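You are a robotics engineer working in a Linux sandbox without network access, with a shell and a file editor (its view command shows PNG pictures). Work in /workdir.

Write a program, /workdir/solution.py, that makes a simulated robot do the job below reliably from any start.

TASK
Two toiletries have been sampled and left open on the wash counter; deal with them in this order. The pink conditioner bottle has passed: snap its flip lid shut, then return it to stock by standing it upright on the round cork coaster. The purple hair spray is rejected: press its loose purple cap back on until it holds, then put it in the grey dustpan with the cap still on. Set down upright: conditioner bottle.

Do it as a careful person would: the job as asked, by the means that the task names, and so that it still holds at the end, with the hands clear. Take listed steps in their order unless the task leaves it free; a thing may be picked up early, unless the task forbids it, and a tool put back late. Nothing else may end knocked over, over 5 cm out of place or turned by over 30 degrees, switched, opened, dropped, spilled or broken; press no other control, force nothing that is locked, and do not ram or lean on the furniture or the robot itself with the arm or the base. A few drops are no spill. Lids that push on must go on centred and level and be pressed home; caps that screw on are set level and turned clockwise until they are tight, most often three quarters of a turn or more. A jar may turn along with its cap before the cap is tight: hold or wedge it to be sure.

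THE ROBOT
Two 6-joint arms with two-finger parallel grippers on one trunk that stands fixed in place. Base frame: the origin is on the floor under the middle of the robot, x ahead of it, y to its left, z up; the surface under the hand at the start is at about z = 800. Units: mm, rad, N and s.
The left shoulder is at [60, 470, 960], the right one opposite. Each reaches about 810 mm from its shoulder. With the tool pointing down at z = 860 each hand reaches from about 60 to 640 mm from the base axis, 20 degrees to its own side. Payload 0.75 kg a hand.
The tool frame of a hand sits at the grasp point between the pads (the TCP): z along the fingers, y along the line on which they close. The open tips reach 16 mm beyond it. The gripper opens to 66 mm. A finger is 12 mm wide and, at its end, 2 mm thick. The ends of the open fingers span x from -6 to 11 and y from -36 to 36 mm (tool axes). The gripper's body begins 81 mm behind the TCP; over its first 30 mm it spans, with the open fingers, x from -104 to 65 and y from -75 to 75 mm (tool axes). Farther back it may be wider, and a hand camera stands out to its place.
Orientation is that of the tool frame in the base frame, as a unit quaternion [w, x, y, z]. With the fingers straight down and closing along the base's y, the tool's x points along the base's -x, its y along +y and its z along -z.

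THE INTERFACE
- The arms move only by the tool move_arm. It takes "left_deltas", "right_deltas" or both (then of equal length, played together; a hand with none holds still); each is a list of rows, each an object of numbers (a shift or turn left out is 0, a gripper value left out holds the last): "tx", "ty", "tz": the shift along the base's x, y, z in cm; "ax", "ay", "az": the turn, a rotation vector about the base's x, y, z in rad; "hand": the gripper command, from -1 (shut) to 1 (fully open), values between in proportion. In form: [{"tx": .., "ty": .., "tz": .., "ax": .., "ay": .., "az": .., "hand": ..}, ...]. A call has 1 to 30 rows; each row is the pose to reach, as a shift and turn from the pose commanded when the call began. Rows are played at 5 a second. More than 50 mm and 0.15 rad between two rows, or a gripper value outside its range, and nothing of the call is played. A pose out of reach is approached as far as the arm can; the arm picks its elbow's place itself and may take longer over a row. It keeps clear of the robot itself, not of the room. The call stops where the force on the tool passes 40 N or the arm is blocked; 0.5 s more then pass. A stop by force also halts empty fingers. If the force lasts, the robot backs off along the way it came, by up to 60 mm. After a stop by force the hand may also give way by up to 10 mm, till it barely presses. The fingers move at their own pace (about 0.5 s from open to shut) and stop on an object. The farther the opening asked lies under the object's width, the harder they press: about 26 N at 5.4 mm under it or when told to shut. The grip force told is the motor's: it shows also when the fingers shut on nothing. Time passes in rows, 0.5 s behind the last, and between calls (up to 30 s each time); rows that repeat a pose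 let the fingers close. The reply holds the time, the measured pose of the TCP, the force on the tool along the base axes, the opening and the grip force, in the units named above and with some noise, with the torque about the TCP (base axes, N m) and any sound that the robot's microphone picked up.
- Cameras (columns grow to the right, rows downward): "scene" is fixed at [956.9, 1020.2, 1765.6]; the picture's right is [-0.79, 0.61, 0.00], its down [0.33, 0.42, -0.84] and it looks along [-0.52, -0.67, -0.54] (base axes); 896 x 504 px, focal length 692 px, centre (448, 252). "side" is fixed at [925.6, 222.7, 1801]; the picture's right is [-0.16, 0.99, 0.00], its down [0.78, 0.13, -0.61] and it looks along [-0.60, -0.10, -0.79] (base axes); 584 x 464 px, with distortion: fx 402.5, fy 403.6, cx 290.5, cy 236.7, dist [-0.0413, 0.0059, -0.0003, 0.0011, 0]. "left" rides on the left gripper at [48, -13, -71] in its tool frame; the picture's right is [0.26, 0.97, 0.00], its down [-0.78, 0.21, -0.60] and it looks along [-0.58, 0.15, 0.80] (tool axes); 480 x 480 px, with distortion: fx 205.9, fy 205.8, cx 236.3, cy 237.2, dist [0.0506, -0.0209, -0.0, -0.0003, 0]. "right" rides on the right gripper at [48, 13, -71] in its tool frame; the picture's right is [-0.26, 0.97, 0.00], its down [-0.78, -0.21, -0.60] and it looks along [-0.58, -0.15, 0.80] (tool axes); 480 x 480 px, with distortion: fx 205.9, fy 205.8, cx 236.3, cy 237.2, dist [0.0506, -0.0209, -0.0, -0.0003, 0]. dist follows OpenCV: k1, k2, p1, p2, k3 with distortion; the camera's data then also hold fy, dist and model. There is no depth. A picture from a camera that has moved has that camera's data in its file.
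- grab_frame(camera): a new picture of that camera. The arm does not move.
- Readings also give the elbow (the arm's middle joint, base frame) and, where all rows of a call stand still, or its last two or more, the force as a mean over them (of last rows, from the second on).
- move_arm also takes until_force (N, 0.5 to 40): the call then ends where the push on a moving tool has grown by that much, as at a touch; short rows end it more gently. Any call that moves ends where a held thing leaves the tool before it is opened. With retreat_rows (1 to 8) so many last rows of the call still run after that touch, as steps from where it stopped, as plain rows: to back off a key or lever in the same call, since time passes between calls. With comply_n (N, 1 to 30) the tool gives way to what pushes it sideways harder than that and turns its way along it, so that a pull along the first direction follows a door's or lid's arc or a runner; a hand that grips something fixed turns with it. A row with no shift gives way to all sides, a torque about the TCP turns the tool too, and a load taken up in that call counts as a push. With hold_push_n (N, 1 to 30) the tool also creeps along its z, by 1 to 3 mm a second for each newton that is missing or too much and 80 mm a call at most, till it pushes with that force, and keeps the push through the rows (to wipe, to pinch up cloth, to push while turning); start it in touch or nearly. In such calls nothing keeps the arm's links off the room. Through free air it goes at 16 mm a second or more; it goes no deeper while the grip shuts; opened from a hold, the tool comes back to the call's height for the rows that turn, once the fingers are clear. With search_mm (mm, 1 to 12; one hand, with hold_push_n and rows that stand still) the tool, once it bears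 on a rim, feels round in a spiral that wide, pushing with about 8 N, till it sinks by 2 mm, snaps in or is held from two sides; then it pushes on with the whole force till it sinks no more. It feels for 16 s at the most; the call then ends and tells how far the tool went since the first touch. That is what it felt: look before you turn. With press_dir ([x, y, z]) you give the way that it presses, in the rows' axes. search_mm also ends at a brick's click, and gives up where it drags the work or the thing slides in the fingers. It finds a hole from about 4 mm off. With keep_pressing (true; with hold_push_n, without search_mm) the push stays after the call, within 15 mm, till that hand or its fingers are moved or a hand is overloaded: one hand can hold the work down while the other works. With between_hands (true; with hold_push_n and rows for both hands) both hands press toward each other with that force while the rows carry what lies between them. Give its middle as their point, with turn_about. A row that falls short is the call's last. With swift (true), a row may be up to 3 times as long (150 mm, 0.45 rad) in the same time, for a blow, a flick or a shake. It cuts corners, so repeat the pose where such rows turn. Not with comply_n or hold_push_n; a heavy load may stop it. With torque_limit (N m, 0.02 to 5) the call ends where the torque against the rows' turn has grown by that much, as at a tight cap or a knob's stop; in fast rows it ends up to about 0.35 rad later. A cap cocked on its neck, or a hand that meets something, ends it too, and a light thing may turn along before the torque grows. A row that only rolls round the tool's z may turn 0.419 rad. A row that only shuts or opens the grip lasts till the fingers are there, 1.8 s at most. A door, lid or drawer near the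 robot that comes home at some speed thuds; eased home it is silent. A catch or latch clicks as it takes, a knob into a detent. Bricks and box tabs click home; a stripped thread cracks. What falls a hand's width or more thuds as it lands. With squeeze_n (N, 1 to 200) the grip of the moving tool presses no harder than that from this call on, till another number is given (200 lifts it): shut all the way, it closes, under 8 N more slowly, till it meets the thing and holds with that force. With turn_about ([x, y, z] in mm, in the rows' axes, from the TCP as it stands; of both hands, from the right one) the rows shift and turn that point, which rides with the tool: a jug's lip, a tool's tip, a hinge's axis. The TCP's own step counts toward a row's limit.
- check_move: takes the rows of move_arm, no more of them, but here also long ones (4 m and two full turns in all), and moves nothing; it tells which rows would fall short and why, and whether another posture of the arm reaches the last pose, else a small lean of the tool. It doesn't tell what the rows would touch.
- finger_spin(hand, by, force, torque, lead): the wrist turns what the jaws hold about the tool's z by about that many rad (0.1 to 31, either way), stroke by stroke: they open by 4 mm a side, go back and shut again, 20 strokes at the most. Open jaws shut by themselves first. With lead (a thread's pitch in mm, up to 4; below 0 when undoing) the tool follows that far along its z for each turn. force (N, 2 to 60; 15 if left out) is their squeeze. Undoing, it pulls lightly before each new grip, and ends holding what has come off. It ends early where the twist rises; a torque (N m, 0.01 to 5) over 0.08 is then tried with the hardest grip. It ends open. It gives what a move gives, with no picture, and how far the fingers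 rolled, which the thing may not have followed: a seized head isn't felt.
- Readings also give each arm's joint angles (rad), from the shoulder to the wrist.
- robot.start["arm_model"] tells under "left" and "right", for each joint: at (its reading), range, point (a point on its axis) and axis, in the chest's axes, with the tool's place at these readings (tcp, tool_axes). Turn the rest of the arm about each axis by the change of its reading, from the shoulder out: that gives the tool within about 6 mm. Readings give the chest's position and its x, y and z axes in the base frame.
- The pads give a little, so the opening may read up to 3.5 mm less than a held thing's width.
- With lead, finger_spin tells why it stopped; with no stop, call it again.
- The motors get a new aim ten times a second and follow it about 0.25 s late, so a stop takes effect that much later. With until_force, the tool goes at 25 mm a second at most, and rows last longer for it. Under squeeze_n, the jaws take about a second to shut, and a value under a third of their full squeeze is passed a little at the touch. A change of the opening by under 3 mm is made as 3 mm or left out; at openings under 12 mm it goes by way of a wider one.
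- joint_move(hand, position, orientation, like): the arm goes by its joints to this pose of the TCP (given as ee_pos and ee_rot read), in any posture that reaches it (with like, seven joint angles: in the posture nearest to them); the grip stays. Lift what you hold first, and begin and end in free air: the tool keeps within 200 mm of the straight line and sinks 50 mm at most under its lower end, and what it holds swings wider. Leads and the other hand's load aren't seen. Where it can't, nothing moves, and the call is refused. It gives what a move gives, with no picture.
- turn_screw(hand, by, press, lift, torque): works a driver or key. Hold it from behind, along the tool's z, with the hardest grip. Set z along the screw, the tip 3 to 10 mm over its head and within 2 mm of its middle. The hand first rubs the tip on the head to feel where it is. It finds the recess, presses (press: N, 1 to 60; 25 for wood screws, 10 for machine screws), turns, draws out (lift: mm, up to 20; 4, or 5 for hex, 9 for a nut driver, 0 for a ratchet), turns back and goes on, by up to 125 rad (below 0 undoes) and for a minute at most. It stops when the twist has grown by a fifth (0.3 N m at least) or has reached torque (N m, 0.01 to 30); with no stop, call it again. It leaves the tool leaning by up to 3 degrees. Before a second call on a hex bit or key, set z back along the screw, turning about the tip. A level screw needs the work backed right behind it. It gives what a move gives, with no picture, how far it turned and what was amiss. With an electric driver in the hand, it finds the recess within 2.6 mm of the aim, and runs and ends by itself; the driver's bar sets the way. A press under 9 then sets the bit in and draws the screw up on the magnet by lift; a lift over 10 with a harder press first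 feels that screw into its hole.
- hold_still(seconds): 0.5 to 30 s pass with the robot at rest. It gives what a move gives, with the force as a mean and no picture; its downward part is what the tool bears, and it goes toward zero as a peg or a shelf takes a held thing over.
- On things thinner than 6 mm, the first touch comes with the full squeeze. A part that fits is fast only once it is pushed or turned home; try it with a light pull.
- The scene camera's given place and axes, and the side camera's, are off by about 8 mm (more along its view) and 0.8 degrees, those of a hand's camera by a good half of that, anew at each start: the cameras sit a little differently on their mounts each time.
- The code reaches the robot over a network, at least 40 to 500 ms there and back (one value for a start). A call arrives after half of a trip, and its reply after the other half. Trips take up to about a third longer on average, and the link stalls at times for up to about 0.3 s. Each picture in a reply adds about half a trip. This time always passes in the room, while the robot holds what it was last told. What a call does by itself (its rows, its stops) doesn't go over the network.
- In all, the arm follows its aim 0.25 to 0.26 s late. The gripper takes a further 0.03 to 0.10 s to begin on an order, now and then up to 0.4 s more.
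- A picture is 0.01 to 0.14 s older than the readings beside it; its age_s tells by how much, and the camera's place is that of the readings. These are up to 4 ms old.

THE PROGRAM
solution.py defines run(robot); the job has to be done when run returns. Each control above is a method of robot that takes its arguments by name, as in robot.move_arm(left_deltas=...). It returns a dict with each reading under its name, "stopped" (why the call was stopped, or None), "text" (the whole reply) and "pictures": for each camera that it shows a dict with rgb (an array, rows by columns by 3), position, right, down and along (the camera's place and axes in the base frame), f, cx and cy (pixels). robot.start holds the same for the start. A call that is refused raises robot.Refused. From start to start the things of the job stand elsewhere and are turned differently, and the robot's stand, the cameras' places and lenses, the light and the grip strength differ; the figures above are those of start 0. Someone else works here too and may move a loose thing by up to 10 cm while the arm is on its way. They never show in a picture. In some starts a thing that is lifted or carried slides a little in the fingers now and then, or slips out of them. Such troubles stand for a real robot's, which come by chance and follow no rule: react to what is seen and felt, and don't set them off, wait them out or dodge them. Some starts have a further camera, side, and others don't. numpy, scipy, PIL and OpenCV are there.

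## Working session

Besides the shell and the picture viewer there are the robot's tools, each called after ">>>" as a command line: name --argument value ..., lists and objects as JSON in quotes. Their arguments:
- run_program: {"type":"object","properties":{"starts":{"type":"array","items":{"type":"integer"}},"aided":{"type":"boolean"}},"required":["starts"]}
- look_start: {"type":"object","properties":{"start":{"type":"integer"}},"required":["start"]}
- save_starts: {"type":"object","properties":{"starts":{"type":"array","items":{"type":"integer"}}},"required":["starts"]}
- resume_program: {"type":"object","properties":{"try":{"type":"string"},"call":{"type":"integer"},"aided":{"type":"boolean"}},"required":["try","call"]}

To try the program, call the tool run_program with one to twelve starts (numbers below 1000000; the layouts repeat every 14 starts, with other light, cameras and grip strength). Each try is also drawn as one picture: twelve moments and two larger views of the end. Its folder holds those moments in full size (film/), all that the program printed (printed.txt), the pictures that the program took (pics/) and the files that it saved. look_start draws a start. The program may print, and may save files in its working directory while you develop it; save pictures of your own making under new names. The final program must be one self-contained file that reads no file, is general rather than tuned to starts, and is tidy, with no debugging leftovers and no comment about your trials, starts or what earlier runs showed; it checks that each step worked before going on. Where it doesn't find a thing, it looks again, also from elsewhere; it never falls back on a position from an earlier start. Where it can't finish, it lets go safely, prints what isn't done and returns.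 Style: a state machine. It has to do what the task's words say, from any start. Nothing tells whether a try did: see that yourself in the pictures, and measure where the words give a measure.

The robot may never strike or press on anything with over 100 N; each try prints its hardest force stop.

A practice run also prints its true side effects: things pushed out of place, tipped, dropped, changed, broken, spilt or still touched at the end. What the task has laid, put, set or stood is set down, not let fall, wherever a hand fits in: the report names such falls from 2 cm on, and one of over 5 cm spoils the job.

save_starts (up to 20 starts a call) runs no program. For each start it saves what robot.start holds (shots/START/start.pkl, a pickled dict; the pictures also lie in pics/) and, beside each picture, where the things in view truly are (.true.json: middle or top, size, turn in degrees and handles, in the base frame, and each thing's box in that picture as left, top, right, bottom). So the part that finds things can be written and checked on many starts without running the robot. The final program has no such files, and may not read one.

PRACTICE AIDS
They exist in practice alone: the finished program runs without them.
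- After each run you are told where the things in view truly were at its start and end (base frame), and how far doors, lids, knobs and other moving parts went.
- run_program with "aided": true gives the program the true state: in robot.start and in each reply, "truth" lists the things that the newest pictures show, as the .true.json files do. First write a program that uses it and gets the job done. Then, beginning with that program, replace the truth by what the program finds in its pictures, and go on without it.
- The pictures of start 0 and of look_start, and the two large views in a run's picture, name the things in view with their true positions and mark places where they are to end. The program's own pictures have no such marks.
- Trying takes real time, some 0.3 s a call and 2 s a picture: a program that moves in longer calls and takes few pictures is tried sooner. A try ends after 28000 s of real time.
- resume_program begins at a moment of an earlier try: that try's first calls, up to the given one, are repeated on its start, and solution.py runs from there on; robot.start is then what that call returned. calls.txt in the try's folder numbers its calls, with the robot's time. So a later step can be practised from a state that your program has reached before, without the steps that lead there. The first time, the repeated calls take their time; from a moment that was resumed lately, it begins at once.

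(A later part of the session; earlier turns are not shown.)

View /workdir/dev/s.png

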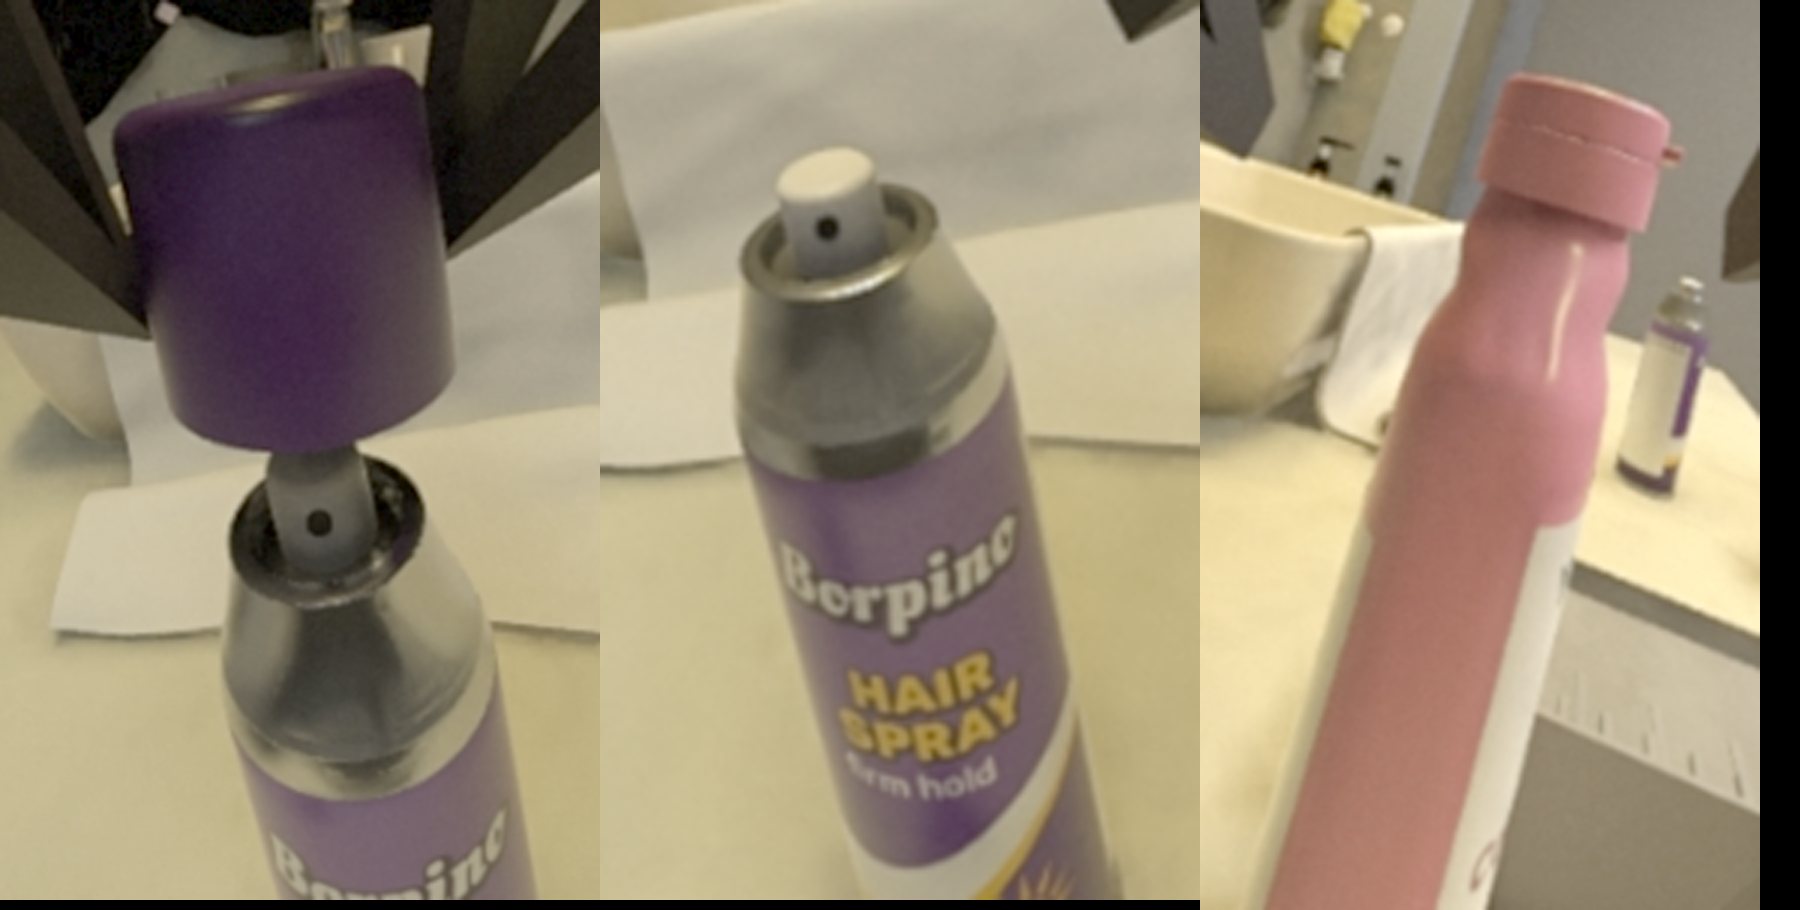

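```bash
cd /workdir; ls; ls dev runs; cat dev/motion.py; cat dev/cam.py; cat dev/truth.py; cat dev/sheet.py
```

```text
dev
pics
runs
shots
solution.py
start0
dev:
__pycache__
a1.py
a2.py
a3.py
bot.py
cam.py
kin.py
m0.png
m1.png
m2.png
motion.py
s.png
sheet.py
truth.py
v1.py

runs:
002_start0
003_start0
004_start0
005_start0
005_start3
005_start5
005_start8
006_start0
007_start0
008_start0
009_start0
import numpy as np, pickle
from scipy.spatial.transform import Rotation as Rot
np.set_printoptions(precision=1,suppress=True,linewidth=160)
UP=np.array([0.,0,1])
def unit(v): return np.asarray(v,float)/np.linalg.norm(v)
def heading(a): return np.array([np.cos(a),np.sin(a),0])
def turn(v): return Rot.from_rotvec(v).as_matrix()
def rotvec(R): return Rot.from_matrix(R).as_rotvec()
def frame(z,x):
    z=unit(z); x=unit(x-np.dot(x,z)*z); return np.column_stack([x,np.cross(z,x),z])
def tool(yaw,pitch,roll=0):
    return Rot.from_euler('ZYZ',[yaw,180-pitch,roll],degrees=True).as_matrix()
class Link:
    def __init__(s,robot):
        s.robot=robot; s.r=robot.start; s.log=[('start',{},robot.start,robot.start)]; s.T={}; s.n=0; s.upd(robot.start); s.quiet=False
    def upd(s,r):
        for t in r.get('truth') or []: s.T[t['name']+('_top' if 'top' in t else '')]=t
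    def c(s,n): return np.array(s.T[n].get('centre',s.T[n].get('top')))
    def call(s,name,**k):
        r=getattr(s.robot,name)(**k); s.n+=1
        if 'clock' in r: s.r=r
        s.upd(r); s.log.append((name,k,r,s.r))
        if 'clock' in r:
            extra=[l for l in r['text'].split('\n') if not l.startswith(('left_','right_','chest','clock','left joints','right joints'))]
            if extra: print('   TEXT',extra)
        return r
    def pic(s,*cams):
        for c in cams:
            s.call('grab_frame',camera=c); print(s.n,'pic',c)
    def show(s,*names):
        print('      ',*[{k:v for k,v in s.T[n].items() if k in('centre','tilt','yaw','now')} for n in names])
    def save(s): pickle.dump(s.log,open('log.pkl','wb'))
UPPER,BEND,FORE,HAND=305.9,0.196,300.,200.
class Arm:
    def __init__(s,link,side):
        s.link,s.side=link,side
        s.shoulder=np.array([60,470 if side=='left' else -470,960.])
        s.lag=s.band(s.joints(s.pos,s.rot)).mean(0)
    @property
    def pos(s): return np.array(s.link.r[s.side+'_ee_pos'])
    @property
    def rot(s):
        w,x,y,z=s.link.r[s.side+'_ee_rot']; return Rot.from_quat([x,y,z,w]).as_matrix()
    def joints(s,p,R):
        w=p-HAND*R[:,2]-s.shoulder; d=min(np.linalg.norm(w),UPPER+FORE-.5)
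        rise=np.arctan2(np.hypot(w[0],w[1]),w[2])
        return np.array([np.arctan2(w[1],w[0]),rise-np.arccos((UPPER**2+d*d-FORE**2)/(2*UPPER*d)),np.arccos((d*d-UPPER**2-FORE**2)/(2*UPPER*FORE))])
    def band(s,q):
        e,w=np.sin(q[1]),np.sin(q[1]+q[2])
        return np.array([[-3.5,-(17+42*e*(e>0)+15*e*(e<0))*(.4+.6*w),-7-10*w],[3.5,12-5*e,0]])/1000
    def shifted(s,p,R,lag):
        q=s.joints(p,R); out=heading(q[0]); across=np.cross(UP,out)
        elbow=s.shoulder+UPPER*(np.sin(q[1])*out+np.cos(q[1])*UP)
        for centre,axis,a in((elbow,across,lag[2]),(s.shoulder,across,lag[1]),(s.shoulder,UP,lag[0])):
            T=turn(axis*a); p,R=centre+T@(p-centre),T@R
        return p,R
    def follow(s,path,hand=None,**opt):
        p,R=s.pos,s.rot; p0,R0=s.shifted(p,R,s.lag); q0=q=s.joints(p,R); lag=s.lag; rows=[]; run=np.zeros(3); anchor=q
        path=[(p,R)]+list(path); Q=[s.joints(*x) for x in path]
        way=np.zeros(3)
        for k,(pk,Rk) in enumerate(path):
            step=Q[min(k+1,len(path)-1)]-Q[k]
            run=np.where(step*run<0,step,run+step)
            way=np.where(np.abs(run)>.0015,np.sign(run),way)
            lo,hi=s.band(Q[k]); lag=np.where(way>0,hi,np.where(way<0,lo,np.clip(lag,lo,hi)))
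            pc,Rc=s.shifted(pk,Rk,lag)
            rows.append(dict(zip(('tx','ty','tz','ax','ay','az'),map(float,np.r_[(pc-p0)/10,rotvec(Rc@R0.T)]))))
        if hand is not None: rows[0]['hand']=hand
        r=s.link.call('move_arm',**{s.side+'_deltas':rows},**opt)
        q=s.joints(s.pos,s.rot); lo,hi=s.band(q)
        seen=lag+Q[-1]-q
        slid=(np.abs(run)>.004)&(np.abs(q-q0)>.003)
        s.lag=np.clip(np.where(slid,(seen+2*lag)/3,seen),lo-.002,hi+.002)
        if not s.link.quiet: print(s.link.n,s.side,'moved',s.pos-p,'err',s.pos-path[-1][0],np.degrees(rotvec(s.rot@path[-1][1].T)),'F',r[s.side+'_force'],'op',r[s.side+'_opening'],r[s.side+'_gripper_force'],r['stopped'] or '',opt or '')
        return r
    def go(s,p,R=None,step=24,**opt):
        p0,R0=s.pos,s.rot; R=R0 if R is None else R; w=rotvec(R@R0.T); d=p-p0
        n=int(min(29,max(1,np.ceil(np.linalg.norm(d)/step),np.ceil(np.linalg.norm(w)/.09))))
        return s.follow([(p0+d*t,turn(w*t)@R0) for t in np.arange(1,n+1)/n],**opt)
    def grip(s,mm,rows=4,**opt):
        r=s.link.call('move_arm',**{s.side+'_deltas':[{'hand':float(mm/33-1)}]*rows},**opt)
        print(s.link.n,s.side,'grip',mm,'op',r[s.side+'_opening'],r[s.side+'_gripper_force'],opt or '')
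        return r
import numpy as np,cv2
def proj(p,X):
    X=np.atleast_2d(X)-p['position']; x=X@p['right']/(X@p['along']); y=X@p['down']/(X@p['along'])
    d=p.get('dist',np.zeros(5)); r2=x*x+y*y; k=1+d[0]*r2+d[1]*r2**2+d[4]*r2**3
    xd=x*k+2*d[2]*x*y+d[3]*(r2+2*x*x); yd=y*k+d[2]*(r2+2*y*y)+2*d[3]*x*y
    return np.c_[p['f']*xd+p['cx'],p.get('fy',p['f'])*yd+p['cy']]
def circ(c,r,n=60):
    a=np.linspace(0,2*np.pi,n); return np.array(c)+r*np.c_[np.cos(a),np.sin(a),0*a]
def draw(im,pts,col=(0,255,0),k=1):
    cv2.polylines(im,[np.int32(((pts+.5)*k-.5)*16)],False,col,1,cv2.LINE_AA,4)
import json,glob,pickle,sys,os
def truth(s):
    out={}
    for f in sorted(glob.glob(f'/workdir/shots/{s}/pics/*.true.json')):
        for t in json.load(open(f))['things']:
            n=t['name']+('_top' if 'top' in t else '')
            out.setdefault(n,t)
    return out
if __name__=='__main__':
  for s in range(20):
    T=truth(s); d=pickle.load(open(f'/workdir/shots/{s}/start.pkl','rb'))
    print('==',s,list(d['pictures']),d['left_ee_pos'],d['right_ee_pos'],d['pictures']['scene']['position'],d['pictures']['scene']['f'], d['chest position'])
    for n,t in sorted(T.items()):
        print('   ',n,{k:v for k,v in t.items() if k not in('name','box','tilt','moves')})
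import sys,glob,numpy as np,cv2
from PIL import Image
def sheet(ims,cols,out,labels=None):
    h=max(i.shape[0] for i in ims); w=max(i.shape[1] for i in ims)
    rows=(len(ims)+cols-1)//cols; S=np.zeros((rows*h,cols*w,3),np.uint8)
    for k,i in enumerate(ims):
        i=np.ascontiguousarray(i[...,:3]).copy()
        if labels: cv2.putText(i,str(labels[k]),(4,16),0,.5,(0,255,0),1)
        S[k//cols*h:k//cols*h+i.shape[0],k%cols*w:k%cols*w+i.shape[1]]=i
    Image.fromarray(S).save(out)
if __name__=='__main__':
    cols=int(sys.argv[1]); k=float(sys.argv[2]); fs=sys.argv[3:]
    sheet([cv2.resize(np.array(Image.open(f).convert('RGB')),None,fx=k,fy=k,interpolation=cv2.INTER_AREA if k<1 else cv2.INTER_CUBIC) for f in fs],cols,'/workdir/dev/s.png',[f.split('/')[-1] for f in fs])
```

```bash
cd /workdir; cat solution.py; cat dev/kin.py; ls shots/0 shots/0/pics; cat shots/0/pics/000_scene.true.json
```

```text
import sys; sys.path.insert(0,'/workdir/dev')
from motion import *
def run(robot):
    b=Link(robot)
    try: main(b)
    finally: b.save()
def main(b):
    C,K='lid','hair spray can'
    b.pic('right'); b.quiet=True
    A=Arm(b,'right'); R=A.rot
    for off,tilt in(((4,0),0),((0,4),0),((-6,0),0),((0,-6),0),((8,0),0),((0,8),0),((0,3),6)):
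        can=b.c(K); Rt=turn([np.radians(tilt),0,0])@R
        for i in range(3): A.go(A.pos+np.r_[can[:2]+off,982]-b.c(C),Rt)
        print('OFF',off,tilt); b.show(C,K); p=A.pos
        for dz in (10,18,24,30,36):
            r=A.go(p-[0,0,dz],Rt,step=4); b.show(C,K)
            if A.pos[2]>p[2]-dz+4: print('blocked',r['right_force']); break
        if tilt: break
        A.go(p,Rt,step=6)
    for f in (6,10,14,18):
        r=b.call('move_arm',right_deltas=[{}]*10,hold_push_n=f,press_dir=[0,0,-1]); print(b.n,f,A.pos,r['right_force'],r['stopped']); b.show(C,K)
        if 'snap' in r['text']: break
    b.pic('right')
    A.grip(66); b.show(C,K); b.pic('right')
import numpy as np
from scipy.spatial.transform import Rotation as Rot
def fk(model, q, chest=np.array([0,0,960.])):
    R=np.eye(3); t=np.zeros(3); pts=[]
    for at,p,a,qi in zip(model['at'],model['point'],model['axis'],q):
        p=np.array(p); a=np.array(a)
        pts.append(R@p+t+chest)
        if not a.any(): continue
        Ri=Rot.from_rotvec(a/np.linalg.norm(a)*(qi-at)).as_matrix()
        t=t+R@(p-Ri@p); R=R@Ri
    return R@np.array(model['tcp'])+t+chest, R@np.array(model['tool_axes']).T, pts
if __name__=='__main__':
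    import pickle
    d=pickle.load(open('/workdir/shots/0/start.pkl','rb'))
    np.set_printoptions(precision=3,suppress=True)
    for h in('left','right'):
        m=d['arm_model'][h]
        p,R,pts=fk(m,[0]*7); print(h,p,'\n',R,'\n',np.array(pts))
def fkj(model,q,chest=np.array([0,0,960.])):
    R=np.eye(3); t=np.zeros(3); P=[];A=[]
    for at,p,a,qi in zip(model['at'],model['point'],model['axis'],q):
        p=np.array(p); a=np.array(a,float)
        if a.any(): a/=np.linalg.norm(a)
        P.append(R@p+t+chest); A.append(R@a)
        Ri=Rot.from_rotvec(a*(qi-at)).as_matrix()
        t=t+R@(p-Ri@p); R=R@Ri
    p=R@np.array(model['tcp'])+t+chest; A=np.array(A)
    return p,Rot.from_matrix(R@np.array(model['tool_axes']).T),np.vstack([np.cross(A,p-np.array(P)).T,A.T])
def ik(model,p,R,q):
    q=np.array(q,float)
    for i in range(60):
        p0,R0,J=fkj(model,q); e=np.r_[p-p0,200*(R*R0.inv()).as_rotvec()]; J=J*np.array([1,1,1,200,200,200])[:,None]
        if np.abs(e).max()<.01: break
        dq=np.linalg.solve(J.T@J+25*np.eye(7),J.T@e); q+=dq*min(1,.3/np.abs(dq).max())
    return q
shots/0:
pics
start.pkl

shots/0/pics:
000_left.json
000_left.png
000_left.true.json
000_right.json
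000_right.png
000_right.true.json
000_scene.json
000_scene.png
000_scene.true.json
000_side.json
000_side.png
000_side.true.json
{"time_s": 0.0, "things": [{"name": "conditioner bottle flip lid", "centre": [565.0, 70.0, 1012.0], "handles": [[572.0, 70.0, 1033.0]], "moves": "turns", "axis": [0.0, 1.0, 0.0], "pivot": [551.0, 70.0, 996.0], "now": 120.0, "shut_open": [0.0, 150.0], "box": [278, 292, 298, 312]}, {"name": "conditioner bottle", "centre": [530.0, 70.0, 897.0], "size": [76.0, 44.0, 195.0], "yaw": -90.0, "tilt": 0, "foot_top_z": [800.0, 995.0], "box": [293, 297, 330, 394]}, {"name": "coaster", "centre": [350.0, 120.0, 803.0], "size": [100.0, 100.0, 6.0], "yaw": -90.0, "tilt": 0, "foot_top_z": [800.0, 806.0], "box": [381, 341, 429, 375]}, {"name": "hair spray can", "centre": [437.0, -367.0, 877.0], "size": [48.0, 48.0, 154.0], "yaw": -88.0, "tilt": 0, "foot_top_z": [800.0, 954.0], "box": [246, 212, 272, 274]}, {"name": "dustpan", "top": [420.0, -70.0, 805.0], "size": [143.0, 202.0], "yaw": -90.0}, {"name": "lid", "centre": [340.0, -280.0, 821.0], "size": [48.0, 48.0, 43.0], "yaw": -90.0, "tilt": 0, "foot_top_z": [800.0, 843.0], "box": [304, 252, 324, 276]}, {"name": "dustpan", "centre": [420.0, -32.0, 832.0], "size": [343.0, 245.0, 64.0], "yaw": -90.0, "tilt": 0, "foot_top_z": [800.0, 864.0], "handles": [[420.0, 87.0, 849.0]], "box": [251, 279, 396, 369]}]}
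```

```bash
cd /workdir; python3 dev/sheet.py 3 0.7 $(for s in 0 1 2 3 4 5 6 7 8 9 10 11; do echo shots/$s/pics/000_scene.png; done); cp dev/s.png dev/s1.png; python3 dev/sheet.py 4 0.8 $(for s in 0 1 2 3 4 5 6 7 8 9 10 11; do echo shots/$s/pics/000_side.png; done); cp dev/s.png dev/s2.png; python3 dev/truth.py | grep -E "==|bottle \{|can|coaster|^    lid|dustpan_top" | cut -c1-150 | head -130
```

```text
== 0 ['scene', 'right', 'left', 'side'] [284.5, 619.0, 1132.2] [287.3, -207.1, 1175.7] [ 956.9 1020.2 1765.6] 692.4 [-0.0, -0.1, 959.9]
    coaster {'centre': [350.0, 120.0, 803.0], 'size': [100.0, 100.0, 6.0], 'yaw': -90.0, 'foot_top_z': [800.0, 806.0]}
    conditioner bottle {'centre': [530.0, 70.0, 897.0], 'size': [76.0, 44.0, 195.0], 'yaw': -90.0, 'foot_top_z': [800.0, 995.0]}
    dustpan_top {'top': [420.0, -70.0, 805.0], 'size': [143.0, 202.0], 'yaw': -90.0}
    hair spray can {'centre': [437.0, -367.0, 877.0], 'size': [48.0, 48.0, 154.0], 'yaw': -88.0, 'foot_top_z': [800.0, 954.0]}
    lid {'centre': [340.0, -280.0, 821.0], 'size': [48.0, 48.0, 43.0], 'yaw': -90.0, 'foot_top_z': [800.0, 843.0]}
== 1 ['scene', 'right', 'left', 'side'] [373.1, 661.2, 1124.5] [309.8, -172.2, 1140.1] [ 287.5  885.5 1673. ] 692.4 [-0.2, 0.1, 960.0]
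    coaster {'centre': [300.0, 120.0, 803.0], 'size': [100.0, 100.0, 6.0], 'yaw': -90.0, 'foot_top_z': [800.0, 806.0]}
    conditioner bottle {'centre': [480.0, 70.0, 897.0], 'size': [76.0, 44.0, 195.0], 'yaw': -90.0, 'foot_top_z': [800.0, 995.0]}
    dustpan_top {'top': [370.0, -70.0, 805.0], 'size': [143.0, 202.0], 'yaw': -90.0}
    hair spray can {'centre': [295.0, -378.0, 877.0], 'size': [48.0, 48.0, 154.0], 'yaw': 127.0, 'foot_top_z': [800.0, 954.0]}
    lid {'centre': [290.0, -280.0, 821.0], 'size': [48.0, 48.0, 43.0], 'yaw': -90.0, 'foot_top_z': [800.0, 843.0]}
== 2 ['scene', 'right', 'left', 'side'] [335.0, 305.4, 1140.9] [300.3, -469.7, 1158.2] [ 844.7 -552.7 1634.9] 692.4 [0.1, -0.1, 960.0]
    coaster {'centre': [350.0, 320.0, 803.0], 'size': [100.0, 100.0, 6.0], 'yaw': -90.0, 'foot_top_z': [800.0, 806.0]}
    conditioner bottle {'centre': [530.0, 270.0, 897.0], 'size': [76.0, 44.0, 195.0], 'yaw': -90.0, 'foot_top_z': [800.0, 995.0]}
    dustpan_top {'top': [420.0, 130.0, 805.0], 'size': [143.0, 202.0], 'yaw': -90.0}
    hair spray can {'centre': [442.0, -159.0, 877.0], 'size': [48.0, 48.0, 154.0], 'yaw': 61.0, 'foot_top_z': [800.0, 954.0]}
== 3 ['scene', 'right', 'left', 'side'] [285.2, 617.7, 1129.9] [297.2, -192.0, 1140.5] [ 381.2  678.1 1832.9] 692.4 [-0.1, 0.0, 960.0]
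    coaster {'centre': [300.0, 120.0, 803.0], 'size': [100.0, 100.0, 6.0], 'yaw': -90.0, 'foot_top_z': [800.0, 806.0]}
    conditioner bottle {'centre': [480.0, 70.0, 897.0], 'size': [76.0, 44.0, 195.0], 'yaw': -90.0, 'foot_top_z': [800.0, 995.0]}
    dustpan_top {'top': [370.0, -70.0, 805.0], 'size': [143.0, 202.0], 'yaw': -90.0}
    hair spray can {'centre': [417.0, -340.0, 877.0], 'size': [48.0, 48.0, 154.0], 'yaw': 152.0, 'foot_top_z': [800.0, 954.0]}
    lid {'centre': [290.0, -280.0, 821.0], 'size': [48.0, 48.0, 43.0], 'yaw': -90.0, 'foot_top_z': [800.0, 843.0]}
== 4 ['scene', 'right', 'left', 'side'] [257.9, 652.3, 1133.0] [261.4, -125.2, 1139.5] [ 311.1  944.5 1573.7] 692.4 [0.0, -0.0, 960.1]
    coaster {'centre': [350.0, 170.0, 803.0], 'size': [100.0, 100.0, 6.0], 'yaw': -90.0, 'foot_top_z': [800.0, 806.0]}
    conditioner bottle {'centre': [530.0, 120.0, 897.0], 'size': [76.0, 44.0, 195.0], 'yaw': -90.0, 'foot_top_z': [800.0, 995.0]}
    dustpan_top {'top': [420.0, -20.0, 805.0], 'size': [143.0, 202.0], 'yaw': -90.0}
    hair spray can {'centre': [418.0, -204.0, 877.0], 'size': [48.0, 48.0, 154.0], 'yaw': -2.0, 'foot_top_z': [800.0, 954.0]}
    lid {'centre': [340.0, -230.0, 821.0], 'size': [48.0, 48.0, 43.0], 'yaw': -90.0, 'foot_top_z': [800.0, 843.0]}
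== 5 ['scene', 'right', 'left', 'side'] [284.0, 618.8, 1131.9] [282.1, -214.5, 1140.7] [ 350.3  848.5 1670. ] 692.4 [-0.0, -0.0, 959.8]
    coaster {'centre': [350.0, 120.0, 803.0], 'size': [100.0, 100.0, 6.0], 'yaw': -90.0, 'foot_top_z': [800.0, 806.0]}
    conditioner bottle {'centre': [530.0, 70.0, 897.0], 'size': [76.0, 44.0, 195.0], 'yaw': -90.0, 'foot_top_z': [800.0, 995.0]}
    dustpan_top {'top': [420.0, -70.0, 805.0], 'size': [143.0, 202.0], 'yaw': -90.0}
    hair spray can {'centre': [422.0, -358.0, 877.0], 'size': [48.0, 48.0, 154.0], 'yaw': -20.0, 'foot_top_z': [800.0, 954.0]}
    lid {'centre': [340.0, -280.0, 821.0], 'size': [48.0, 48.0, 43.0], 'yaw': -90.0, 'foot_top_z': [800.0, 843.0]}
== 6 ['scene', 'right', 'left', 'side'] [310.3, 171.3, 1139.9] [268.8, -109.9, 1139.9] [-212.4  443.3 1515.5] 572.1 [-0.0, 0.0, 960.0]
    coaster {'centre': [300.0, 220.0, 803.0], 'size': [100.0, 100.0, 6.0], 'yaw': -90.0, 'foot_top_z': [800.0, 806.0]}
    conditioner bottle {'centre': [480.0, 170.0, 897.0], 'size': [76.0, 44.0, 195.0], 'yaw': -90.0, 'foot_top_z': [800.0, 995.0]}
    dustpan_top {'top': [370.0, 30.0, 805.0], 'size': [143.0, 202.0], 'yaw': -90.0}
    hair spray can {'centre': [410.0, -209.0, 877.0], 'size': [48.0, 48.0, 154.0], 'yaw': 58.0, 'foot_top_z': [800.0, 954.0]}
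    lid {'centre': [290.0, -180.0, 821.0], 'size': [48.0, 48.0, 43.0], 'yaw': -90.0, 'foot_top_z': [800.0, 843.0]}
== 7 ['scene', 'right', 'left', 'side'] [271.0, 636.9, 1130.8] [262.3, -123.3, 1139.9] [ 509.6  692.4 1795.6] 692.4 [-0.1, -0.2, 960.0]
    coaster {'centre': [300.0, 170.0, 803.0], 'size': [100.0, 100.0, 6.0], 'yaw': -90.0, 'foot_top_z': [800.0, 806.0]}
    conditioner bottle {'centre': [480.0, 120.0, 897.0], 'size': [76.0, 44.0, 195.0], 'yaw': -90.0, 'foot_top_z': [800.0, 995.0]}
    dustpan_top {'top': [370.0, -20.0, 805.0], 'size': [143.0, 202.0], 'yaw': -90.0}
    hair spray can {'centre': [369.0, -343.0, 877.0], 'size': [48.0, 48.0, 154.0], 'yaw': -137.0, 'foot_top_z': [800.0, 954.0]}
    lid {'centre': [290.0, -230.0, 821.0], 'size': [48.0, 48.0, 43.0], 'yaw': -90.0, 'foot_top_z': [800.0, 843.0]}
== 8 ['scene', 'right', 'left', 'side'] [372.8, 662.3, 1127.7] [301.9, -184.7, 1140.5] [ 809.8 1115.  1810.4] 692.4 [-0.1, -0.2, 960.0]
    coaster {'centre': [300.0, 120.0, 803.0], 'size': [100.0, 100.0, 6.0], 'yaw': -90.0, 'foot_top_z': [800.0, 806.0]}
    conditioner bottle {'centre': [480.0, 70.0, 897.0], 'size': [76.0, 44.0, 195.0], 'yaw': -90.0, 'foot_top_z': [800.0, 995.0]}
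    dustpan_top {'top': [370.0, -70.0, 805.0], 'size': [143.0, 202.0], 'yaw': -90.0}
    hair spray can {'centre': [414.0, -394.0, 877.0], 'size': [48.0, 48.0, 154.0], 'yaw': 173.0, 'foot_top_z': [800.0, 954.0]}
    lid {'centre': [290.0, -280.0, 821.0], 'size': [48.0, 48.0, 43.0], 'yaw': -90.0, 'foot_top_z': [800.0, 843.0]}
== 9 ['scene', 'right', 'left', 'side'] [265.6, 643.2, 1130.3] [305.8, -178.7, 1139.7] [  54.6  780.9 1720.2] 516.6 [-0.1, 0.1, 960.0]
    coaster {'centre': [350.0, 170.0, 803.0], 'size': [100.0, 100.0, 6.0], 'yaw': -90.0, 'foot_top_z': [800.0, 806.0]}
    conditioner bottle {'centre': [530.0, 120.0, 897.0], 'size': [76.0, 44.0, 195.0], 'yaw': -90.0, 'foot_top_z': [800.0, 995.0]}
    dustpan_top {'top': [420.0, -20.0, 805.0], 'size': [143.0, 202.0], 'yaw': -90.0}
    hair spray can {'centre': [479.0, -303.0, 877.0], 'size': [48.0, 48.0, 154.0], 'yaw': 177.0, 'foot_top_z': [800.0, 954.0]}
    lid {'centre': [340.0, -230.0, 821.0], 'size': [48.0, 48.0, 43.0], 'yaw': -90.0, 'foot_top_z': [800.0, 843.0]}
== 10 ['scene', 'right', 'left', 'side'] [216.1, 689.5, 1161.6] [300.5, -470.5, 1158.3] [ 358.8  960.6 1633.9] 543.2 [-0.0, -0.3, 959.8]
    coaster {'centre': [300.0, 270.0, 803.0], 'size': [100.0, 100.0, 6.0], 'yaw': -90.0, 'foot_top_z': [800.0, 806.0]}
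    conditioner bottle {'centre': [480.0, 220.0, 897.0], 'size': [76.0, 44.0, 195.0], 'yaw': -90.0, 'foot_top_z': [800.0, 995.0]}
    dustpan_top {'top': [370.0, 80.0, 805.0], 'size': [143.0, 202.0], 'yaw': -90.0}
    hair spray can {'centre': [373.0, -170.0, 877.0], 'size': [48.0, 48.0, 154.0], 'yaw': -39.0, 'foot_top_z': [800.0, 954.0]}
== 11 ['scene', 'right', 'left', 'side'] [269.5, 638.5, 1131.7] [256.6, -134.1, 1140.1] [ -71.9  711.1 1710.5] 564.0 [0.1, -0.2, 960.2]
    coaster {'centre': [350.0, 170.0, 803.0], 'size': [100.0, 100.0, 6.0], 'yaw': -90.0, 'foot_top_z': [800.0, 806.0]}
    conditioner bottle {'centre': [530.0, 120.0, 897.0], 'size': [76.0, 44.0, 195.0], 'yaw': -90.0, 'foot_top_z': [800.0, 995.0]}
    dustpan_top {'top': [420.0, -20.0, 805.0], 'size': [143.0, 202.0], 'yaw': -90.0}
    hair spray can {'centre': [424.0, -344.0, 877.0], 'size': [48.0, 48.0, 154.0], 'yaw': -33.0, 'foot_top_z': [800.0, 954.0]}
    lid {'centre': [340.0, -230.0, 821.0], 'size': [48.0, 48.0, 43.0], 'yaw': -90.0, 'foot_top_z': [800.0, 843.0]}
== 12 ['scene', 'right', 'left', 'side'] [245.0, 664.5, 1131.7] [263.8, -120.7, 1139.4] [ 281.6  766.8 1782.4] 692.4 [-0.0, -0.2, 959.8]
    coaster {'centre': [300.0, 220.0, 803.0], 'size': [100.0, 100.0, 6.0], 'yaw': -90.0, 'foot_top_z': [800.0, 806.0]}
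    conditioner bottle {'centre': [480.0, 170.0, 897.0], 'size': [76.0, 44.0, 195.0], 'yaw': -90.0, 'foot_top_z': [800.0, 995.0]}
    dustpan_top {'top': [370.0, 30.0, 805.0], 'size': [143.0, 202.0], 'yaw': -90.0}
    hair spray can {'centre': [377.0, -263.0, 877.0], 'size': [48.0, 48.0, 154.0], 'yaw': 76.0, 'foot_top_z': [800.0, 954.0]}
    lid {'centre': [290.0, -180.0, 821.0], 'size': [48.0, 48.0, 43.0], 'yaw': -90.0, 'foot_top_z': [800.0, 843.0]}
== 13 ['scene', 'right', 'left', 'side'] [267.8, 640.9, 1130.7] [265.7, -116.2, 1139.8] [ 239.4  757.1 1771.6] 692.4 [0.0, -0.0, 960.0]
    coaster {'centre': [300.0, 170.0, 803.0], 'size': [100.0, 100.0, 6.0], 'yaw': -90.0, 'foot_top_z': [800.0, 806.0]}
    conditioner bottle {'centre': [480.0, 120.0, 897.0], 'size': [76.0, 44.0, 195.0], 'yaw': -90.0, 'foot_top_z': [800.0, 995.0]}
    dustpan_top {'top': [370.0, -20.0, 805.0], 'size': [143.0, 202.0], 'yaw': -90.0}
    hair spray can {'centre': [352.0, -313.0, 877.0], 'size': [48.0, 48.0, 154.0], 'yaw': -155.0, 'foot_top_z': [800.0, 954.0]}
    lid {'centre': [290.0, -230.0, 821.0], 'size': [48.0, 48.0, 43.0], 'yaw': -90.0, 'foot_top_z': [800.0, 843.0]}
== 14 ['scene', 'right', 'left', 'side'] [397.0, 470.3, 1136.9] [284.7, -211.0, 1140.0] [ 696.2  631.1 1612.2] 692.4 [0.1, -0.0, 960.0]
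    coaster {'centre': [350.0, 120.0, 803.0], 'size': [100.0, 100.0, 6.0], 'yaw': -90.0, 'foot_top_z': [800.0, 806.0]}
    conditioner bottle {'centre': [530.0, 70.0, 897.0], 'size': [76.0, 44.0, 195.0], 'yaw': -90.0, 'foot_top_z': [800.0, 995.0]}
    dustpan_top {'top': [420.0, -70.0, 805.0], 'size': [143.0, 202.0], 'yaw': -90.0}
    hair spray can {'centre': [437.0, -367.0, 877.0], 'size': [48.0, 48.0, 154.0], 'yaw': -88.0, 'foot_top_z': [800.0, 954.0]}
    lid {'centre': [340.0, -280.0, 821.0], 'size': [48.0, 48.0, 43.0], 'yaw': -90.0, 'foot_top_z': [800.0, 843.0]}
== 15 ['scene', 'right', 'left', 'side'] [300.5, 469.6, 1164.7] [280.5, -216.7, 1167.9] [ 560.4  729.8 1534.2] 692.4 [-0.0, 0.2, 960.1]
    coaster {'centre': [300.0, 120.0, 803.0], 'size': [100.0, 100.0, 6.0], 'yaw': -90.0, 'foot_top_z': [800.0, 806.0]}
    conditioner bottle {'centre': [480.0, 70.0, 897.0], 'size': [76.0, 44.0, 195.0], 'yaw': -90.0, 'foot_top_z': [800.0, 995.0]}
    dustpan_top {'top': [370.0, -70.0, 805.0], 'size': [143.0, 202.0], 'yaw': -90.0}
    hair spray can {'centre': [295.0, -378.0, 877.0], 'size': [48.0, 48.0, 154.0], 'yaw': 127.0, 'foot_top_z': [800.0, 954.0]}
    lid {'centre': [290.0, -280.0, 821.0], 'size': [48.0, 48.0, 43.0], 'yaw': -90.0, 'foot_top_z': [800.0, 843.0]}
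== 16 ['scene', 'right', 'left', 'side'] [202.4, 698.8, 1133.9] [300.5, -469.7, 1158.5] [ 658.6  891.1 1661.2] 692.4 [0.1, 0.0, 960.0]
    coaster {'centre': [350.0, 320.0, 803.0], 'size': [100.0, 100.0, 6.0], 'yaw': -90.0, 'foot_top_z': [800.0, 806.0]}
    conditioner bottle {'centre': [530.0, 270.0, 897.0], 'size': [76.0, 44.0, 195.0], 'yaw': -90.0, 'foot_top_z': [800.0, 995.0]}
    dustpan_top {'top': [420.0, 130.0, 805.0], 'size': [143.0, 202.0], 'yaw': -90.0}
    hair spray can {'centre': [442.0, -159.0, 877.0], 'size': [48.0, 48.0, 154.0], 'yaw': 61.0, 'foot_top_z': [800.0, 954.0]}
== 17 ['scene', 'right', 'left', 'side'] [396.9, 469.4, 1133.7] [293.8, -196.9, 1140.2] [-1206.4 -1120.8  2055.4] 692.4 [0.1, 0.0, 959.9]
    coaster {'centre': [300.0, 120.0, 803.0], 'size': [100.0, 100.0, 6.0], 'yaw': -90.0, 'foot_top_z': [800.0, 806.0]}
    conditioner bottle {'centre': [480.0, 70.0, 897.0], 'size': [76.0, 44.0, 195.0], 'yaw': -90.0, 'foot_top_z': [800.0, 995.0]}
    dustpan_top {'top': [370.0, -70.0, 805.0], 'size': [143.0, 202.0], 'yaw': -90.0}
    hair spray can {'centre': [417.0, -340.0, 877.0], 'size': [48.0, 48.0, 154.0], 'yaw': 152.0, 'foot_top_z': [800.0, 954.0]}
    lid {'centre': [290.0, -280.0, 821.0], 'size': [48.0, 48.0, 43.0], 'yaw': -90.0, 'foot_top_z': [800.0, 843.0]}
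== 18 ['scene', 'right', 'left', 'side'] [257.6, 652.2, 1133.6] [269.1, -108.6, 1139.1] [ 449.1  886.9 1635.1] 602.6 [0.2, -0.1, 959.9]
    coaster {'centre': [350.0, 170.0, 803.0], 'size': [100.0, 100.0, 6.0], 'yaw': -90.0, 'foot_top_z': [800.0, 806.0]}
    conditioner bottle {'centre': [530.0, 120.0, 897.0], 'size': [76.0, 44.0, 195.0], 'yaw': -90.0, 'foot_top_z': [800.0, 995.0]}
    dustpan_top {'top': [420.0, -20.0, 805.0], 'size': [143.0, 202.0], 'yaw': -90.0}
    hair spray can {'centre': [418.0, -204.0, 877.0], 'size': [48.0, 48.0, 154.0], 'yaw': -2.0, 'foot_top_z': [800.0, 954.0]}
    lid {'centre': [340.0, -230.0, 821.0], 'size': [48.0, 48.0, 43.0], 'yaw': -90.0, 'foot_top_z': [800.0, 843.0]}
== 19 ['scene', 'right', 'left', 'side'] [284.0, 618.6, 1132.0] [256.6, -135.3, 1139.8] [ 469.4 -525.4 1752.5] 539.5 [0.1, -0.1, 959.9]
    coaster {'centre': [350.0, 120.0, 803.0], 'size': [100.0, 100.0, 6.0], 'yaw': -90.0, 'foot_top_z': [800.0, 806.0]}
    conditioner bottle {'centre': [530.0, 70.0, 897.0], 'size': [76.0, 44.0, 195.0], 'yaw': -90.0, 'foot_top_z': [800.0, 995.0]}
    dustpan_top {'top': [420.0, -70.0, 805.0], 'size': [143.0, 202.0], 'yaw': -90.0}
    hair spray can {'centre': [422.0, -358.0, 877.0], 'size': [48.0, 48.0, 154.0], 'yaw': -20.0, 'foot_top_z': [800.0, 954.0]}
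    lid {'centre': [340.0, -280.0, 821.0], 'size': [48.0, 48.0, 43.0], 'yaw': -90.0, 'foot_top_z': [800.0, 843.0]}
```

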